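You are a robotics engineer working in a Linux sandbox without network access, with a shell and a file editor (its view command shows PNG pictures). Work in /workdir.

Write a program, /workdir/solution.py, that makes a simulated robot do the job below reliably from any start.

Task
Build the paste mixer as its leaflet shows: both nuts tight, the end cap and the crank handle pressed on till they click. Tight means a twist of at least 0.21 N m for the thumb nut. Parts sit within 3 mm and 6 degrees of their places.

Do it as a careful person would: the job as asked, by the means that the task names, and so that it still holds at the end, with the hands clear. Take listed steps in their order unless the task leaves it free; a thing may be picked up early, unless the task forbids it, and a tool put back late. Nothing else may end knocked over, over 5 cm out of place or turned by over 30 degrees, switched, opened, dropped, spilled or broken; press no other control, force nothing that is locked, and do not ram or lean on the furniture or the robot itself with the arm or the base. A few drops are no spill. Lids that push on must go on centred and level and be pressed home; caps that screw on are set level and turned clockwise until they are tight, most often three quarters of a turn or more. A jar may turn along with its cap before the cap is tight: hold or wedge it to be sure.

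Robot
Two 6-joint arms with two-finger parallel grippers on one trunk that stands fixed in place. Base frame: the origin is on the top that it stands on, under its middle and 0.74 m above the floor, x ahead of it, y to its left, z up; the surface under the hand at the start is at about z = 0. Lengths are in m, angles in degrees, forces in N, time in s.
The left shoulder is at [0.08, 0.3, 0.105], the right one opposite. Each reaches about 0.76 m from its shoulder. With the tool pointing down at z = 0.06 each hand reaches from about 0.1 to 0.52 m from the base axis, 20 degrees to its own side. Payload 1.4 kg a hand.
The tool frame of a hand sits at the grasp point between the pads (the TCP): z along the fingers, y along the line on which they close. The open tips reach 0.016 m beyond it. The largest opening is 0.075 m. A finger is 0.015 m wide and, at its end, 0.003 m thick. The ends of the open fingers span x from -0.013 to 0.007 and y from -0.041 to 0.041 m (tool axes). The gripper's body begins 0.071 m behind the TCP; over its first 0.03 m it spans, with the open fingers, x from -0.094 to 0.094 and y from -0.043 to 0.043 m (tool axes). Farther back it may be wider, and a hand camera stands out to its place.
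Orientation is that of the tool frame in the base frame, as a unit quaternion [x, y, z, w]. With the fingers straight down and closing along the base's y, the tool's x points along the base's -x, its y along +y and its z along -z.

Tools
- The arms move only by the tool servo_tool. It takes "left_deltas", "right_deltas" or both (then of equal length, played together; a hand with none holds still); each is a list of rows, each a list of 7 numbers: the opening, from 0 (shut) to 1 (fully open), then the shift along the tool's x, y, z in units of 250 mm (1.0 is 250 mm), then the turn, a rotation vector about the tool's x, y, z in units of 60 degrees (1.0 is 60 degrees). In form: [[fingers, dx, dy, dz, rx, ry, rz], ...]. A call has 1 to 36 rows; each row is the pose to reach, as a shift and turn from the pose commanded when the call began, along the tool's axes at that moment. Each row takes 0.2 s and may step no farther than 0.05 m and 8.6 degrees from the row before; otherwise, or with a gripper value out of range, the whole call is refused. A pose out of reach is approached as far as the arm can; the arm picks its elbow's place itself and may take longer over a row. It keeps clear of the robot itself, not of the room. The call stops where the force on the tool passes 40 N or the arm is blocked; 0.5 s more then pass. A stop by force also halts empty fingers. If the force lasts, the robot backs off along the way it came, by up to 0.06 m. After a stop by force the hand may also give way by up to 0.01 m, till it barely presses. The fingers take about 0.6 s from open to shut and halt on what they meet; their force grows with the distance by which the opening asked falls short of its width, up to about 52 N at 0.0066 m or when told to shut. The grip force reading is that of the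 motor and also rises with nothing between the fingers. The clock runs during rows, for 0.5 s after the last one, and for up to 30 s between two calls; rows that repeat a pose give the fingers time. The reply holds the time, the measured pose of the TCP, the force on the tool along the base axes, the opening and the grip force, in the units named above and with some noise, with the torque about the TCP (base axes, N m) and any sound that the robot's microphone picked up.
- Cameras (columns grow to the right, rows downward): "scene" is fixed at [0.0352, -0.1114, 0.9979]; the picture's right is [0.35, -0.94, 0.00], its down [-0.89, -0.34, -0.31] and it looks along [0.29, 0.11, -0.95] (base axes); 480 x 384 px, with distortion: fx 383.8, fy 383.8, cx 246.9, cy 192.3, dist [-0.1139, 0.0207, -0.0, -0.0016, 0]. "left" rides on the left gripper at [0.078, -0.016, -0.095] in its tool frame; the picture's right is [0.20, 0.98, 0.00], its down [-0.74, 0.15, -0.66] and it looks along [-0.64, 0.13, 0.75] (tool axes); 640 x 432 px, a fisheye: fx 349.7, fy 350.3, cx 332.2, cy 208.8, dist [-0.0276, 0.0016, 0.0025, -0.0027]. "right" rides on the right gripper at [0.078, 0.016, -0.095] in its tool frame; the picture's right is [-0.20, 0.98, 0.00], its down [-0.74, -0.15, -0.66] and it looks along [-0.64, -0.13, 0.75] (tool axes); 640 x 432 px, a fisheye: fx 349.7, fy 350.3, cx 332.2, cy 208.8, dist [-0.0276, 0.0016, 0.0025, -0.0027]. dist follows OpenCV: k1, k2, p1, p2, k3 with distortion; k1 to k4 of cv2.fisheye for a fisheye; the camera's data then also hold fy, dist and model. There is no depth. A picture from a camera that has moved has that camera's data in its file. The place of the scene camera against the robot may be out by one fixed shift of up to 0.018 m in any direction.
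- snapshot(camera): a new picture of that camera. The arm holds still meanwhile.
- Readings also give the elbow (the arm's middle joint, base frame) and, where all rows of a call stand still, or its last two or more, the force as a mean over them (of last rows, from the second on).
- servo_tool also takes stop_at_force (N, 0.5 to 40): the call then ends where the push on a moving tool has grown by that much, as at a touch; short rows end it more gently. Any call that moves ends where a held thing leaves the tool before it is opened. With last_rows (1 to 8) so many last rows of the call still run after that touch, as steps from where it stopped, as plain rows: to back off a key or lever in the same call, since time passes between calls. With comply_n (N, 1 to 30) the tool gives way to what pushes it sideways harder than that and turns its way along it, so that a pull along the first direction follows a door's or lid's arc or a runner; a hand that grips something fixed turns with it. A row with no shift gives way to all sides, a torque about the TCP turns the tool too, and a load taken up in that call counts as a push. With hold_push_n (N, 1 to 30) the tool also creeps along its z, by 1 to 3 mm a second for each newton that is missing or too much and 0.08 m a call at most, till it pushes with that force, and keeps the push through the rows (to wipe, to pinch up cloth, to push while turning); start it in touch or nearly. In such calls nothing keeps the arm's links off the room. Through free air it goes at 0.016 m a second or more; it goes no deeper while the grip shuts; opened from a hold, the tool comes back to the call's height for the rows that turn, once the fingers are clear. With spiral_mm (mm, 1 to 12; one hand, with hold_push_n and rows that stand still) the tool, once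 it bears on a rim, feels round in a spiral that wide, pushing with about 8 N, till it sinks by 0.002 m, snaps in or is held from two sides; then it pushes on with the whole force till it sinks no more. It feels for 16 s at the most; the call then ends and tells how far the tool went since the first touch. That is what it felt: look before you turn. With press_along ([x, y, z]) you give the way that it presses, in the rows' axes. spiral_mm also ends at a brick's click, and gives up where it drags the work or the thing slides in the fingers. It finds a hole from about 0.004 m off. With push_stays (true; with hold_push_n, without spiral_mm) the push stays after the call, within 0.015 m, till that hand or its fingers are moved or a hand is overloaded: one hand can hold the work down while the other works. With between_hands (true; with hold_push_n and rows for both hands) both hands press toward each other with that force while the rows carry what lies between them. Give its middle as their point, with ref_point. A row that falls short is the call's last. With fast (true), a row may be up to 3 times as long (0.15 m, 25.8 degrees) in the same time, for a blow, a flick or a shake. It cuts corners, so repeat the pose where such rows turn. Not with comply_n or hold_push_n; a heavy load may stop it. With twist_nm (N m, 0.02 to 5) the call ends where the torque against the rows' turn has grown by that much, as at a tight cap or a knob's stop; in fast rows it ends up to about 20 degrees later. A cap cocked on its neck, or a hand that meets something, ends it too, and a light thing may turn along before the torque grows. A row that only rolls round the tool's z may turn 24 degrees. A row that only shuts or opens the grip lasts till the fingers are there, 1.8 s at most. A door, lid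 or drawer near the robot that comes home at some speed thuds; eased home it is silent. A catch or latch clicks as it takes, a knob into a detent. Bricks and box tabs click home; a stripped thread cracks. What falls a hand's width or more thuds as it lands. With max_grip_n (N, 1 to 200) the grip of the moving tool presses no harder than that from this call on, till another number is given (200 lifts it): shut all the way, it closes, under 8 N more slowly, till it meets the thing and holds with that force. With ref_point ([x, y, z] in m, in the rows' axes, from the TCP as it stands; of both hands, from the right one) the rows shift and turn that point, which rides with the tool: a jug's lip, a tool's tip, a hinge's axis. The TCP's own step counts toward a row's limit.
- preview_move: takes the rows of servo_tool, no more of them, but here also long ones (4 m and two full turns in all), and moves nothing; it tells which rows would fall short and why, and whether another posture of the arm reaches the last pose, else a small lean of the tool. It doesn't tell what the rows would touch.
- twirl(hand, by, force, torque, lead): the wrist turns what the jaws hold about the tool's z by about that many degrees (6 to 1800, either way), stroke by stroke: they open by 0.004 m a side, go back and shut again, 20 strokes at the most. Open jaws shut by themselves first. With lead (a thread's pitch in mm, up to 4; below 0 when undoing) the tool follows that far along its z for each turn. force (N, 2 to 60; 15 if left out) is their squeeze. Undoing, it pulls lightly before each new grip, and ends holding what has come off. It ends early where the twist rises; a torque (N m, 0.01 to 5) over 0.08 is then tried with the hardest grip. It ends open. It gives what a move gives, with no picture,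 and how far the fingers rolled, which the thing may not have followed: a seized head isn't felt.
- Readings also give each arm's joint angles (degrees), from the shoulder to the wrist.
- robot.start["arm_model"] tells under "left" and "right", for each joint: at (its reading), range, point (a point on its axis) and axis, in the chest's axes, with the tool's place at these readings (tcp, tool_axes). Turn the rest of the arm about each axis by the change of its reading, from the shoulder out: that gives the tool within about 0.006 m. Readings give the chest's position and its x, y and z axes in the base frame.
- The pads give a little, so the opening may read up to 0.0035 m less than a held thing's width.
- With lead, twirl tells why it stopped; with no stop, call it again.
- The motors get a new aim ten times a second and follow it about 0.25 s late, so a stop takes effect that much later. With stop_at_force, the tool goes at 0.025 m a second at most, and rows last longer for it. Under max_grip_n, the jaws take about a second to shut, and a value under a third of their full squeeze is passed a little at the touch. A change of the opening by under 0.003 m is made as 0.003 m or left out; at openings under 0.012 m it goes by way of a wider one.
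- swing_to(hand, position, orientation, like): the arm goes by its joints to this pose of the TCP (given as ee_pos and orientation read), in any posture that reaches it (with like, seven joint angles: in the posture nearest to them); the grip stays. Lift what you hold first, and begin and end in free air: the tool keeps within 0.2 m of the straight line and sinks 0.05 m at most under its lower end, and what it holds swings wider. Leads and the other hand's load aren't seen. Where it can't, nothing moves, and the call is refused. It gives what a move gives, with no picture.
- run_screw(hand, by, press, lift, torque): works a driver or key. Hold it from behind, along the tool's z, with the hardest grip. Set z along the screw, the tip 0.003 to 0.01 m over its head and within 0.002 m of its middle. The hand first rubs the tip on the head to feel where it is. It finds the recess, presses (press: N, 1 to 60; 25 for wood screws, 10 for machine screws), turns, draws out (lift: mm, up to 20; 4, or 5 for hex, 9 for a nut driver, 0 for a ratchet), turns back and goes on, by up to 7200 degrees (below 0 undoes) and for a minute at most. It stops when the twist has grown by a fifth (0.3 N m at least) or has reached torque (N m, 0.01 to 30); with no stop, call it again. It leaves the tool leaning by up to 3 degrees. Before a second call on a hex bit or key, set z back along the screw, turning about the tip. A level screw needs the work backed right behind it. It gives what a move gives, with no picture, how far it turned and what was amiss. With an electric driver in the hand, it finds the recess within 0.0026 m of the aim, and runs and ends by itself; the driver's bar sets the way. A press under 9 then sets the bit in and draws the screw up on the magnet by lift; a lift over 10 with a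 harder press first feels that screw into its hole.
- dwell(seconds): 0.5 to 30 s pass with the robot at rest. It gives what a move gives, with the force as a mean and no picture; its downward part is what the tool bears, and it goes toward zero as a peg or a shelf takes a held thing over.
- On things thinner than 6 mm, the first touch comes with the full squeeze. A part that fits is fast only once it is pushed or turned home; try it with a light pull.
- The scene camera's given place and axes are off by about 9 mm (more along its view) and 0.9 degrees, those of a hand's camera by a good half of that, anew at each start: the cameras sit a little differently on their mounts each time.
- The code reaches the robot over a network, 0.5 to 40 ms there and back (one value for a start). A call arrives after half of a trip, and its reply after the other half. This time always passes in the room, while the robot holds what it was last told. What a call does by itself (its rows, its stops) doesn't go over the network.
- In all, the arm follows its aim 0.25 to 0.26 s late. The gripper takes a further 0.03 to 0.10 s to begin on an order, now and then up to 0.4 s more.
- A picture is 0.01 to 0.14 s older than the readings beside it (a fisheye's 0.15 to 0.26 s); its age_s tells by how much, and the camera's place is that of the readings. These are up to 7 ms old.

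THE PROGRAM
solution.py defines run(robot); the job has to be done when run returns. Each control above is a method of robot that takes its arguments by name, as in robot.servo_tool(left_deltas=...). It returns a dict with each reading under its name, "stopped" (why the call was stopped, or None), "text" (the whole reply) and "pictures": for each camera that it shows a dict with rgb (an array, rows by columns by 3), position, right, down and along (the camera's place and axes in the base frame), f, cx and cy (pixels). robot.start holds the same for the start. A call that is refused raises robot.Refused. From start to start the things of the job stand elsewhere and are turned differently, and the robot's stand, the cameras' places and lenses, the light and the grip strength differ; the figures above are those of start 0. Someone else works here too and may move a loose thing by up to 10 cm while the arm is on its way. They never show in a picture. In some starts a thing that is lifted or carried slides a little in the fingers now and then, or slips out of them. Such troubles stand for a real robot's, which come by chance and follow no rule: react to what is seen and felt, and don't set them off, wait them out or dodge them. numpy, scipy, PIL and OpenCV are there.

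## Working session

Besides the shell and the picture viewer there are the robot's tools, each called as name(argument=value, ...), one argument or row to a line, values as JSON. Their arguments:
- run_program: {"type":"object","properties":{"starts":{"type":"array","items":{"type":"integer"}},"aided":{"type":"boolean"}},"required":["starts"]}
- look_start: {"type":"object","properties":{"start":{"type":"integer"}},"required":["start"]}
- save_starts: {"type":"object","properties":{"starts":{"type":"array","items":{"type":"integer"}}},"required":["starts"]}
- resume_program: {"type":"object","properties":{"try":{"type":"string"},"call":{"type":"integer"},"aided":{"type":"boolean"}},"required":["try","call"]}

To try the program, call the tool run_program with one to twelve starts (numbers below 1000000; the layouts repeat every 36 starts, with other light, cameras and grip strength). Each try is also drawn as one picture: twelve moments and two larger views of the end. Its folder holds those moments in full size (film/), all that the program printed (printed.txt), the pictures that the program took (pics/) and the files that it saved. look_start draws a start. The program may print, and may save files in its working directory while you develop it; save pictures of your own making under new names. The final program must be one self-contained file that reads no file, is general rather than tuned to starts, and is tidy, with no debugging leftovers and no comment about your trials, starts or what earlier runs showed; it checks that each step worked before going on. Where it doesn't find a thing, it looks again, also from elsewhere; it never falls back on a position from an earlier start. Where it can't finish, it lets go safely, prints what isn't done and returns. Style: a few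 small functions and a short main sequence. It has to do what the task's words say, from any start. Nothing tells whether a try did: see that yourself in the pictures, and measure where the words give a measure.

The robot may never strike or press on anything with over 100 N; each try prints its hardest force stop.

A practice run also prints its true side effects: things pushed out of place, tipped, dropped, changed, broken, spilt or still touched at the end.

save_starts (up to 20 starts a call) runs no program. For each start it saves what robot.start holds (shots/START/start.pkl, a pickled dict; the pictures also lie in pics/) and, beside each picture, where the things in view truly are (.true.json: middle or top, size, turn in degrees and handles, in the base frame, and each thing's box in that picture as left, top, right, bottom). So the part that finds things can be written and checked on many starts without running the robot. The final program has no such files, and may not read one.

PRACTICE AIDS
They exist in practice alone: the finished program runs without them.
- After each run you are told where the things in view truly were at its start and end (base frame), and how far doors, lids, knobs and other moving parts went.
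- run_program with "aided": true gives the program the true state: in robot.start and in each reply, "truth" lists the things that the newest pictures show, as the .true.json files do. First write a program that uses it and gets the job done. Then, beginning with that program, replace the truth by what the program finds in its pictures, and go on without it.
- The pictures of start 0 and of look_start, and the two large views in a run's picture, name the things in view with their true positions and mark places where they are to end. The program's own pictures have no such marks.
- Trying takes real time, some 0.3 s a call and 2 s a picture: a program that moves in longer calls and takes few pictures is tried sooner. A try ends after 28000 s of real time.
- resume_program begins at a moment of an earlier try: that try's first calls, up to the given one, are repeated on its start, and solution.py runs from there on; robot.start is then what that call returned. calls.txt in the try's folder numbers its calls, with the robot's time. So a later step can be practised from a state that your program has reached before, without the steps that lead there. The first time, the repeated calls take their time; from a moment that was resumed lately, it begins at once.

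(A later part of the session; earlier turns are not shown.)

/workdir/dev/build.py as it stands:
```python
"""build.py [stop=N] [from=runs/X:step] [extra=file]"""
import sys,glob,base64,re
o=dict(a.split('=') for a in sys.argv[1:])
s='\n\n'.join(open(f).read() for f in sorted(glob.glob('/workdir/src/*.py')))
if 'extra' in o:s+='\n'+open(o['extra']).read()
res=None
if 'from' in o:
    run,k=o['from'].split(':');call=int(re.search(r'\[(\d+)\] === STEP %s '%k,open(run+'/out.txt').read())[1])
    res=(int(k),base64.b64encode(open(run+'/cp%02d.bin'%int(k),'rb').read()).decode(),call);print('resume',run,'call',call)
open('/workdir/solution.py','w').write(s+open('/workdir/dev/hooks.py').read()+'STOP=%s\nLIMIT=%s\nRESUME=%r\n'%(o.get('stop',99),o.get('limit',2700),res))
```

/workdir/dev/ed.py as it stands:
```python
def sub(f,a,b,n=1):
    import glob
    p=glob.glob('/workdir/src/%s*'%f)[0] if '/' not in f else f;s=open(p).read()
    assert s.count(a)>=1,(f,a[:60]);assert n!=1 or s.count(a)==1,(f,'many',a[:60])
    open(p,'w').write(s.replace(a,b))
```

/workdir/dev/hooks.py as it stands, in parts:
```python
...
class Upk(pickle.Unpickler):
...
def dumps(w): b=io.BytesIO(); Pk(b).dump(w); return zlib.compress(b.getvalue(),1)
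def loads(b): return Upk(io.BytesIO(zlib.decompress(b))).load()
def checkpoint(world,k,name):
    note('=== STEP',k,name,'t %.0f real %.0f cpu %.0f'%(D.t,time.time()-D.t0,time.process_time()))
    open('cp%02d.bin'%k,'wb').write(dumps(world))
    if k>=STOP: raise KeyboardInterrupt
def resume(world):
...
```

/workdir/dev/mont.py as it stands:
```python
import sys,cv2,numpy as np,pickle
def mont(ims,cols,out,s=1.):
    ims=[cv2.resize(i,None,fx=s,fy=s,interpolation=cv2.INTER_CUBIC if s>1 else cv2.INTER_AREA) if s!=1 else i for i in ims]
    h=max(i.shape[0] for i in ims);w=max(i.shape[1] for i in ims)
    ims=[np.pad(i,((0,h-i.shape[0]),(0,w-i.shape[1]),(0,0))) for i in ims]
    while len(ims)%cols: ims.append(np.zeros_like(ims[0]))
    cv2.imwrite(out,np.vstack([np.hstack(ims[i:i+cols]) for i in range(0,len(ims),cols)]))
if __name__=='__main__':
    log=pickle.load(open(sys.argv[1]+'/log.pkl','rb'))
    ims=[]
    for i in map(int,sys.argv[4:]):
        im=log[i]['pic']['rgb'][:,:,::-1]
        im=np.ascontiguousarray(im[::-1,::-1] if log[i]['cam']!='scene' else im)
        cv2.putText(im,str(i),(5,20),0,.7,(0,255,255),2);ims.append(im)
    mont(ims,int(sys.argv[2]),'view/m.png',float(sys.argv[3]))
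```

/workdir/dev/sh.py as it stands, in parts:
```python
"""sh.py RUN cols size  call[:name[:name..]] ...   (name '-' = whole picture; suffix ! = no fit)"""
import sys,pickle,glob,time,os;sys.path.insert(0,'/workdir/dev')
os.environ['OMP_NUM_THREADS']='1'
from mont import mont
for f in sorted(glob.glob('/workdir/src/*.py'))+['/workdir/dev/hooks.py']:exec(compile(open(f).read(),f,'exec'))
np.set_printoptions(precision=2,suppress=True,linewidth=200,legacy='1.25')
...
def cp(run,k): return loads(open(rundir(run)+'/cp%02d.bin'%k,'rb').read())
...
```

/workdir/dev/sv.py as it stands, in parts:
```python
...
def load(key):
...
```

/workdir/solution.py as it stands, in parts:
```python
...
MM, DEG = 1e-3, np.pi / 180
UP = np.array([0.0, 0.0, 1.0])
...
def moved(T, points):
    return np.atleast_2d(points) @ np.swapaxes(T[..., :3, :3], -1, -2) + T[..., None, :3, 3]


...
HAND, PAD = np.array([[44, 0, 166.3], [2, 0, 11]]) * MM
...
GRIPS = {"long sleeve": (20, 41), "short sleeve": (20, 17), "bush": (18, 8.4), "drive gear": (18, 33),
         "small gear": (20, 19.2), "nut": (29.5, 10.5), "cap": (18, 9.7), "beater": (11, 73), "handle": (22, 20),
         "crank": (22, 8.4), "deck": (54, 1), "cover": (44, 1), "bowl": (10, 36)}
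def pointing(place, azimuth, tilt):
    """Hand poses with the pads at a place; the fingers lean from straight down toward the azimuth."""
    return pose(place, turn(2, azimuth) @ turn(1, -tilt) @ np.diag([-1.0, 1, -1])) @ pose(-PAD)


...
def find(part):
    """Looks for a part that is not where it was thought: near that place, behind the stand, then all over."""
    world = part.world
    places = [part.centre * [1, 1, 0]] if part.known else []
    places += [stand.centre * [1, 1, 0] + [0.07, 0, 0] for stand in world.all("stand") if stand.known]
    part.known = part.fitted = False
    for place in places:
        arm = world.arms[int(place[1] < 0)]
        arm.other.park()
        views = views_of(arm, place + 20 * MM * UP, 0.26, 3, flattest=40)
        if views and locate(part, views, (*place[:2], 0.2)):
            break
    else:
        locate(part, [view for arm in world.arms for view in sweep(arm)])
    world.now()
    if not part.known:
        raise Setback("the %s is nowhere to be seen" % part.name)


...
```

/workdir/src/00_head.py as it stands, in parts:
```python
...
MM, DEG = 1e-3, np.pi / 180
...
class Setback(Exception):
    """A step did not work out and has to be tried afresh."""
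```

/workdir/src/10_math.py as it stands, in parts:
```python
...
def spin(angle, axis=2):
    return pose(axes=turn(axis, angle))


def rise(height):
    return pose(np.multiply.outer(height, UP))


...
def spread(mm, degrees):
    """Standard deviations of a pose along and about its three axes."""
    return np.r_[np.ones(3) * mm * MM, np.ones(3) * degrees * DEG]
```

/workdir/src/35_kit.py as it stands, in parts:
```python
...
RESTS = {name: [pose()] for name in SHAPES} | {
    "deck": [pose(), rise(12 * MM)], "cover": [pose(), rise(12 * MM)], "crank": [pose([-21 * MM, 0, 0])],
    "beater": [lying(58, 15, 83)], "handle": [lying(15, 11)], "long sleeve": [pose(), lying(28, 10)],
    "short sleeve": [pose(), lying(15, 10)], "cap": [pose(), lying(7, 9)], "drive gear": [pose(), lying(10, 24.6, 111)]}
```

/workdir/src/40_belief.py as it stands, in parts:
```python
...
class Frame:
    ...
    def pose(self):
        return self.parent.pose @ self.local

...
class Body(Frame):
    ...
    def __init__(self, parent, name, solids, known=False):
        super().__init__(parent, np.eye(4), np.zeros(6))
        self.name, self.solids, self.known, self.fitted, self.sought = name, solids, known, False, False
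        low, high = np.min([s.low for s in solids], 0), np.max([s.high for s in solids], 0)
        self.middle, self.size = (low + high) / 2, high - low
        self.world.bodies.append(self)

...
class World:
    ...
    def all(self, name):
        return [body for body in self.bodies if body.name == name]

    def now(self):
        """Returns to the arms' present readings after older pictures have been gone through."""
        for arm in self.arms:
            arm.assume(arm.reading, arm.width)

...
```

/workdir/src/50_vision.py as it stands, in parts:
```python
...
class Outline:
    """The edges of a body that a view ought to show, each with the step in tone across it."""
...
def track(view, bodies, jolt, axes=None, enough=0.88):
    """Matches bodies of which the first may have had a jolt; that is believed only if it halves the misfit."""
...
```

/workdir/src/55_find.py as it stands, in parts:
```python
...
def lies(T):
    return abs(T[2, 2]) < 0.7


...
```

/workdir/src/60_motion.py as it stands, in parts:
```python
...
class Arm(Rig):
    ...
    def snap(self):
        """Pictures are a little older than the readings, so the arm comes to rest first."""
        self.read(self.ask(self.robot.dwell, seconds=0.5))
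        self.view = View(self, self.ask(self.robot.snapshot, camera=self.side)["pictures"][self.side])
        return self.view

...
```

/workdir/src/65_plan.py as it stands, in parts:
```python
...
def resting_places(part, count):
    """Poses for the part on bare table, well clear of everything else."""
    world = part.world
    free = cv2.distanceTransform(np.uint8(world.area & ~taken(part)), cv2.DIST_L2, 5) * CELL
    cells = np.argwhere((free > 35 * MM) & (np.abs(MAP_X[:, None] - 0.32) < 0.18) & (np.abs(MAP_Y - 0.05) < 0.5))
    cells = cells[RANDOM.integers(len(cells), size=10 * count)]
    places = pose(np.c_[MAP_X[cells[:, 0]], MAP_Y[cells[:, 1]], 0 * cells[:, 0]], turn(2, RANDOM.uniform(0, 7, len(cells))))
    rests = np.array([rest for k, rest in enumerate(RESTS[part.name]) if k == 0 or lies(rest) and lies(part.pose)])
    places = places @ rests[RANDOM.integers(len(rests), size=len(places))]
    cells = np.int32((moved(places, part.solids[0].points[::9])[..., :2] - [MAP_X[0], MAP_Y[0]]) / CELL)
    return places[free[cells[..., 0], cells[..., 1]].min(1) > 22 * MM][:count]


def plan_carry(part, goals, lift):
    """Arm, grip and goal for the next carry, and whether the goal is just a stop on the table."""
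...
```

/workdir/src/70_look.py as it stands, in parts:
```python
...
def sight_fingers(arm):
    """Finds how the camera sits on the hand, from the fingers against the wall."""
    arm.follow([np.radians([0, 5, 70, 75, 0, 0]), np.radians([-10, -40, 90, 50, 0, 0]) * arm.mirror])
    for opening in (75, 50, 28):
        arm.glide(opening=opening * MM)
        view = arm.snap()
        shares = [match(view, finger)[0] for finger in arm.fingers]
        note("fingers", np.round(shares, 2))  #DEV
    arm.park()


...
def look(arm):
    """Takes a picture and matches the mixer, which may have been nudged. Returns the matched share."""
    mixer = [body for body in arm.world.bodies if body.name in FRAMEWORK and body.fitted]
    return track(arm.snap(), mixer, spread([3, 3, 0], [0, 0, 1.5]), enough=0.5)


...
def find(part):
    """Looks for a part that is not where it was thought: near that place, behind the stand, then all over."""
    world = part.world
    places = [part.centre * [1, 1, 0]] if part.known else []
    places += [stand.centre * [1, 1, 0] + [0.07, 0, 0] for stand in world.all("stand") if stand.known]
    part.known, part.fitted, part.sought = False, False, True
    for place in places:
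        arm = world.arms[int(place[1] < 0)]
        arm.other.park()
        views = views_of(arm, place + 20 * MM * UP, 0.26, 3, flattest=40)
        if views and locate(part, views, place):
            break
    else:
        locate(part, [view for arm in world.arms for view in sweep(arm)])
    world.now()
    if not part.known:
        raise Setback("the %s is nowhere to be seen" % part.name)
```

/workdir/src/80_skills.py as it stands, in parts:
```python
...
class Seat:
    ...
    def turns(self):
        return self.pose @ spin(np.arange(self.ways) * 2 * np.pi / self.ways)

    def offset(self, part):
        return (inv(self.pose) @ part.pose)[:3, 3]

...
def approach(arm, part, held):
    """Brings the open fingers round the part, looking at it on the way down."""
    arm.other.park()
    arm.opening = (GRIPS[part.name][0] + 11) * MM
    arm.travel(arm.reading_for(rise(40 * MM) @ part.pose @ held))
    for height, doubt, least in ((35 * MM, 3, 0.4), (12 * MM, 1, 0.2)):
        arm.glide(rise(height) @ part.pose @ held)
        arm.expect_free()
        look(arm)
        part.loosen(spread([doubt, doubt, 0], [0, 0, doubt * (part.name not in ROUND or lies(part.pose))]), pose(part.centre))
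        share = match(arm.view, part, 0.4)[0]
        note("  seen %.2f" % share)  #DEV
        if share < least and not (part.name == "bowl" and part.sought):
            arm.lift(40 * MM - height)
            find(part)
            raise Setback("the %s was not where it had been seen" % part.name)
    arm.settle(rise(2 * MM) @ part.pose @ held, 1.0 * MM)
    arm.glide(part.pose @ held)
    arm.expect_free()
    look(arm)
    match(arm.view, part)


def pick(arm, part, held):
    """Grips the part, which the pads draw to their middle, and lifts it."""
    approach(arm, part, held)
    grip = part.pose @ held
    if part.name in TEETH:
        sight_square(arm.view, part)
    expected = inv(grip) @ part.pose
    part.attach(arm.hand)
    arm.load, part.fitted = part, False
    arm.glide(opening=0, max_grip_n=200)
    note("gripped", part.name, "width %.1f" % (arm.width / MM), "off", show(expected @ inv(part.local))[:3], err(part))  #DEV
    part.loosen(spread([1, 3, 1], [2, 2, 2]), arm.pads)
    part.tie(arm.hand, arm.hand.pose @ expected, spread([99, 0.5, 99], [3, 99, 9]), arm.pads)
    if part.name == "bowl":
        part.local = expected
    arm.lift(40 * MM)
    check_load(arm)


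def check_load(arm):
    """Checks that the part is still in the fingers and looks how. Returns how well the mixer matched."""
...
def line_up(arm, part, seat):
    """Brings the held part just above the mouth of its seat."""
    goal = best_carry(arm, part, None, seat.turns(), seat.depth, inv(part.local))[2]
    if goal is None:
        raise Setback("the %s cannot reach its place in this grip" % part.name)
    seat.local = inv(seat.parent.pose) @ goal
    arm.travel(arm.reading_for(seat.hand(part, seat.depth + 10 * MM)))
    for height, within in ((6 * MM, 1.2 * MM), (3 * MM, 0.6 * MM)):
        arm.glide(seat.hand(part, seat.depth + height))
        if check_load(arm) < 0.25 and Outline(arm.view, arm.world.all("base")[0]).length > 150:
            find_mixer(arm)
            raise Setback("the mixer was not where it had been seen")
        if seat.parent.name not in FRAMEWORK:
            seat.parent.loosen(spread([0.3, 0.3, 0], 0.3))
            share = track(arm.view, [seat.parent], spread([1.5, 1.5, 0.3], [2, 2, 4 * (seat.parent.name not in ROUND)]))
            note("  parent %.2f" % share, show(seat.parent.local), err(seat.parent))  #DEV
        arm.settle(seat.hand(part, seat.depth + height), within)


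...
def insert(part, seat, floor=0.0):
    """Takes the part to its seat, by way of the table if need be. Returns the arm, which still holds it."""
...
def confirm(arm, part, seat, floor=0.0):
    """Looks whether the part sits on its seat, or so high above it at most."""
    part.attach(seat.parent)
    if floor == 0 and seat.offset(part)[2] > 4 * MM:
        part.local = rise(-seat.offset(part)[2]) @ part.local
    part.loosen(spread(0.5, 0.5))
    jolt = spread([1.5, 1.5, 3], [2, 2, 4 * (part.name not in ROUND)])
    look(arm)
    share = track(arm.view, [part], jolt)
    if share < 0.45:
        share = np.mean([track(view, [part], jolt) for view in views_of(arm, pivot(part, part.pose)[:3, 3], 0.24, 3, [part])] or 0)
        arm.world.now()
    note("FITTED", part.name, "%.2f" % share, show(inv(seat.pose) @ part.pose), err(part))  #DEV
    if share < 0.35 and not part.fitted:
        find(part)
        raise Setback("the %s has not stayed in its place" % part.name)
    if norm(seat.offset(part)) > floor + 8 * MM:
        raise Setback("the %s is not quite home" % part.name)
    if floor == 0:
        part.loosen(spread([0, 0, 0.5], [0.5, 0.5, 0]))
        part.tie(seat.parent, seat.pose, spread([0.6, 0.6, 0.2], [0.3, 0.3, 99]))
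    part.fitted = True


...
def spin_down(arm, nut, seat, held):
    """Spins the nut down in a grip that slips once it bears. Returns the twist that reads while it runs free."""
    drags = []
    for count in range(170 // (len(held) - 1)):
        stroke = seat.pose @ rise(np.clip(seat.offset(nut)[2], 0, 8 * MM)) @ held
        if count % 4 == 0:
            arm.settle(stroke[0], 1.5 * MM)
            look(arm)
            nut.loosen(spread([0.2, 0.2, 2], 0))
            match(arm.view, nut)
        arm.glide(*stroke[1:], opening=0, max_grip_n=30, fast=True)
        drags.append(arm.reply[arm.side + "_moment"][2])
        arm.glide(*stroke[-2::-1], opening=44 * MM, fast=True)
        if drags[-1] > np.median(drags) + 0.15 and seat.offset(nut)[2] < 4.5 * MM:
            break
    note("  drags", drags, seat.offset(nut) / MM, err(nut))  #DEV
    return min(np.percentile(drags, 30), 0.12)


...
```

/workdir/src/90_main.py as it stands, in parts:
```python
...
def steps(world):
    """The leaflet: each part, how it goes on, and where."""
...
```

```bash
cd /workdir && python3 - <<'E'
import sys;sys.path.insert(0,'/workdir/dev')
from ed import sub
sub('80_','''    if floor == 0 and seat.offset(part)[2] > 4 * MM:
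        part.local = rise(-seat.offset(part)[2]) @ part.local
''','''    part.local = rise(min(floor - seat.offset(part)[2], 0)) @ part.local
''')
sub('80_','drags[-1] > np.median(drags) + 0.15','drags[-1] > min(np.median(drags), 0.1) + 0.15')
sub('80_','not (part.name == "bowl" and part.sought)','not part.trusted')
sub('80_','''if check_load(arm) < 0.25 and Outline(arm.view, arm.world.all("base")[0]).length > 150:''','if check_load(arm) < 0.25:')
sub('80_','arm.load, part.fitted = part, False','arm.load, part.fitted, part.trusted = part, False, False')
sub('40_','self.sought','self.trusted')
sub('70_','''    return track(arm.snap(), mixer, spread([3, 3, 0], [0, 0, 1.5]), enough=0.5)
''','''    view = arm.snap()
    in_sight = sum(Outline(view, body).length for body in mixer) > 200
    share = track(view, mixer, spread([3, 3, 0], [0, 0, 1.5]), enough=0.5 * in_sight)
    return share if in_sight else 1.0
''')
sub('70_','''    world = part.world
    places = [part.centre * [1, 1, 0]] if part.known else []
''','''    world, before = part.world, part.centre
    places = [before * [1, 1, 0]] if part.known else []
''')
sub('70_','part.known, part.fitted, part.sought = False, False, True','part.known = part.fitted = False')
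sub('70_','''        raise Setback("the %s is nowhere to be seen" % part.name)''','''        raise Setback("the %s is nowhere to be seen" % part.name)
    part.trusted = norm(part.centre - before) < 6 * MM''')
sub('dev/hooks.py','def loads(b): return Upk(io.BytesIO(zlib.decompress(b))).load()','''def loads(b):
    w=Upk(io.BytesIO(zlib.decompress(b))).load()
    for a in w.arms: vars(a).setdefault('blocked',[])
    for a in w.bodies: vars(a).setdefault('trusted',False)
    return w''')
E
cat > /tmp/a.py <<'E'
import sys;sys.path.insert(0,'/workdir/dev')
from sh import *
import sh
for k in (0,7,10,16):
  for rep in range(4):
    w=cp('023_start9',k)
    for a in w.arms:a.reading=np.radians([25, -40, 112, 84, 0, 0]) * a.mirror
    w.now()
    name,skill,seat=list(steps(w))[k];part=[b for b in w.all(name) if not b.fitted][0]
    part.local=pose(part.centre*[1,1,0])@spin(rep*1.7)@RESTS[name][1];t=time.time();log=[];sh.note=lambda *a:log.append(' '.join(map(str,a[2:])))
    try:
        for i in range(4):
            arm,held,goal,stop=plan_carry(part,seat.turns(),seat.depth)
            if not stop:break
            part.local=goal;log.append('lying' if lies(goal) else 'upright')
    except Setback as e:log.append(str(e))
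    print(name,'%.0fs'%(time.time()-t),log)
E
python3 /tmp/a.py > /tmp/o3 & python3 dev/sv.py 0 3 6 7 5 11; wait; cat /tmp/o3
```

```text
023_start0 18s [] ['cover | err [-0.15  3.12 -1.84] tilt 2/0 dyaw -1', 'crank | err [ 0.49 -3.88 -0.03] tilt 0/0 dyaw -0']
023_start3 20s [('drive gear', 0.76, 16)] []
023_start6 18s [] []
023_start7 18s [] ['drive gear | err [ 1.83 -3.03 -0.48] tilt 0/0 dyaw -0', 'beater | err [-0.08 -3.68 -0.52] tilt 82/81 dyaw 8']
006_start5 16s [] ['beater | err [ 3.85 -0.54 -0.29] tilt 83/83 dyaw 6']
006_start11 19s [] []
long sleeve 2s ['right cost 9.3 stop 14 tilt 70', 'lying', 'left cost 3.3  2 tilt 45']
long sleeve 1s ['right cost 7.7 stop 10 tilt 85', 'lying', 'left cost 3.6  2 tilt 45']
long sleeve 1s ['left cost 8.2 stop 9 tilt 90', 'lying', 'left cost 3.9  2 tilt 55']
long sleeve 0s ['right cost 5.2 stop 3 tilt 45', 'upright', 'left cost 1.8  2 tilt 40']
drive gear 1s ['left cost 9.5 stop 14 tilt 121', 'lying', 'left cost 4.4  2 tilt 76']
drive gear 2s ['right cost 10.6 stop 13 tilt 126', 'lying', 'right cost 4.9  2 tilt 81']
drive gear 0s ['left cost 5.1  3 tilt 81']
drive gear 0s ['right cost 5.0  2 tilt 81']
short sleeve 1s ['left cost inf  2 tilt None', 'no grip reaches the short sleeve']
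short sleeve 0s ['left cost 3.7  2 tilt 45']
short sleeve 2s ['left cost inf  2 tilt None', 'no grip reaches the short sleeve']
short sleeve 1s ['left cost 9.0 stop 4 tilt 110', 'lying', 'left cost 3.9  2 tilt 55']
cap 1s ['right cost 8.6 stop 7 tilt 100', 'lying', 'left cost 3.5  2 tilt 45']
cap 2s ['right cost 7.7 stop 14 tilt 70', 'lying', 'left cost 3.5  2 tilt 55']
cap 0s ['right cost 3.6  2 tilt 45']
cap 0s ['right cost 3.6  2 tilt 55']
```

```bash
cd /workdir && python3 - <<'E'
import sys;sys.path.insert(0,'/workdir/dev')
from ed import sub
sub('65_','''        hands = pointing(moved(T, height * UP)[0], along, tilts)
''','''        rolls = T @ spin(np.radians([0, -20, 20])) @ inv(T)
        hands = rolls[:, None, None] @ pointing(moved(T, height * UP)[0], along, tilts)
''')
sub('65_','''    height = GRIPS[part.name][1] * MM
    tilts''','''    width, height = np.array(GRIPS[part.name]) * MM
    tilts''')
sub('65_','''    held = inv(T) @ rise(np.maximum(pad - 7.2 * MM, 1.2 * MM) - tip) @ hands
    place = moved(held, PAD)[:, 0]
    cost = (np.arccos(-held[:, 2, 2].clip(-1, 1)) / (45 * DEG)) ** 2
''','''    roll = np.abs(hands[:, 2, 1]) * lies(T)
    held = inv(T) @ rise(np.maximum(pad - 7.2 * MM, 1.2 * MM + roll * (width / 2 + 7 * MM)) - tip) @ hands
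    place = moved(held, PAD)[:, 0]
    cost = (np.arccos(-held[:, 2, 2].clip(-1, 1)) / (45 * DEG)) ** 2 + 10 * roll
''')
sub('65_','min(np.isfinite(cost).sum(), 120)','min(np.isfinite(cost).sum(), 200)')
E
python3 /tmp/a.py | grep short; python3 dev/build.py limit=5000; python3 -m pyflakes solution.py 2>/dev/null | head
```

```text
short sleeve 3s ['right cost 10.9 stop 9 tilt 105', 'lying', 'left cost 4.5  2 tilt 55']
short sleeve 0s ['left cost 3.7  2 tilt 45']
short sleeve 2s ['right cost 9.0 stop 7 tilt 65', 'lying', 'left cost 4.1  2 tilt 60']
short sleeve 2s ['left cost 8.5 stop 10 tilt 110', 'lying', 'right cost 3.6  2 tilt 55']
```

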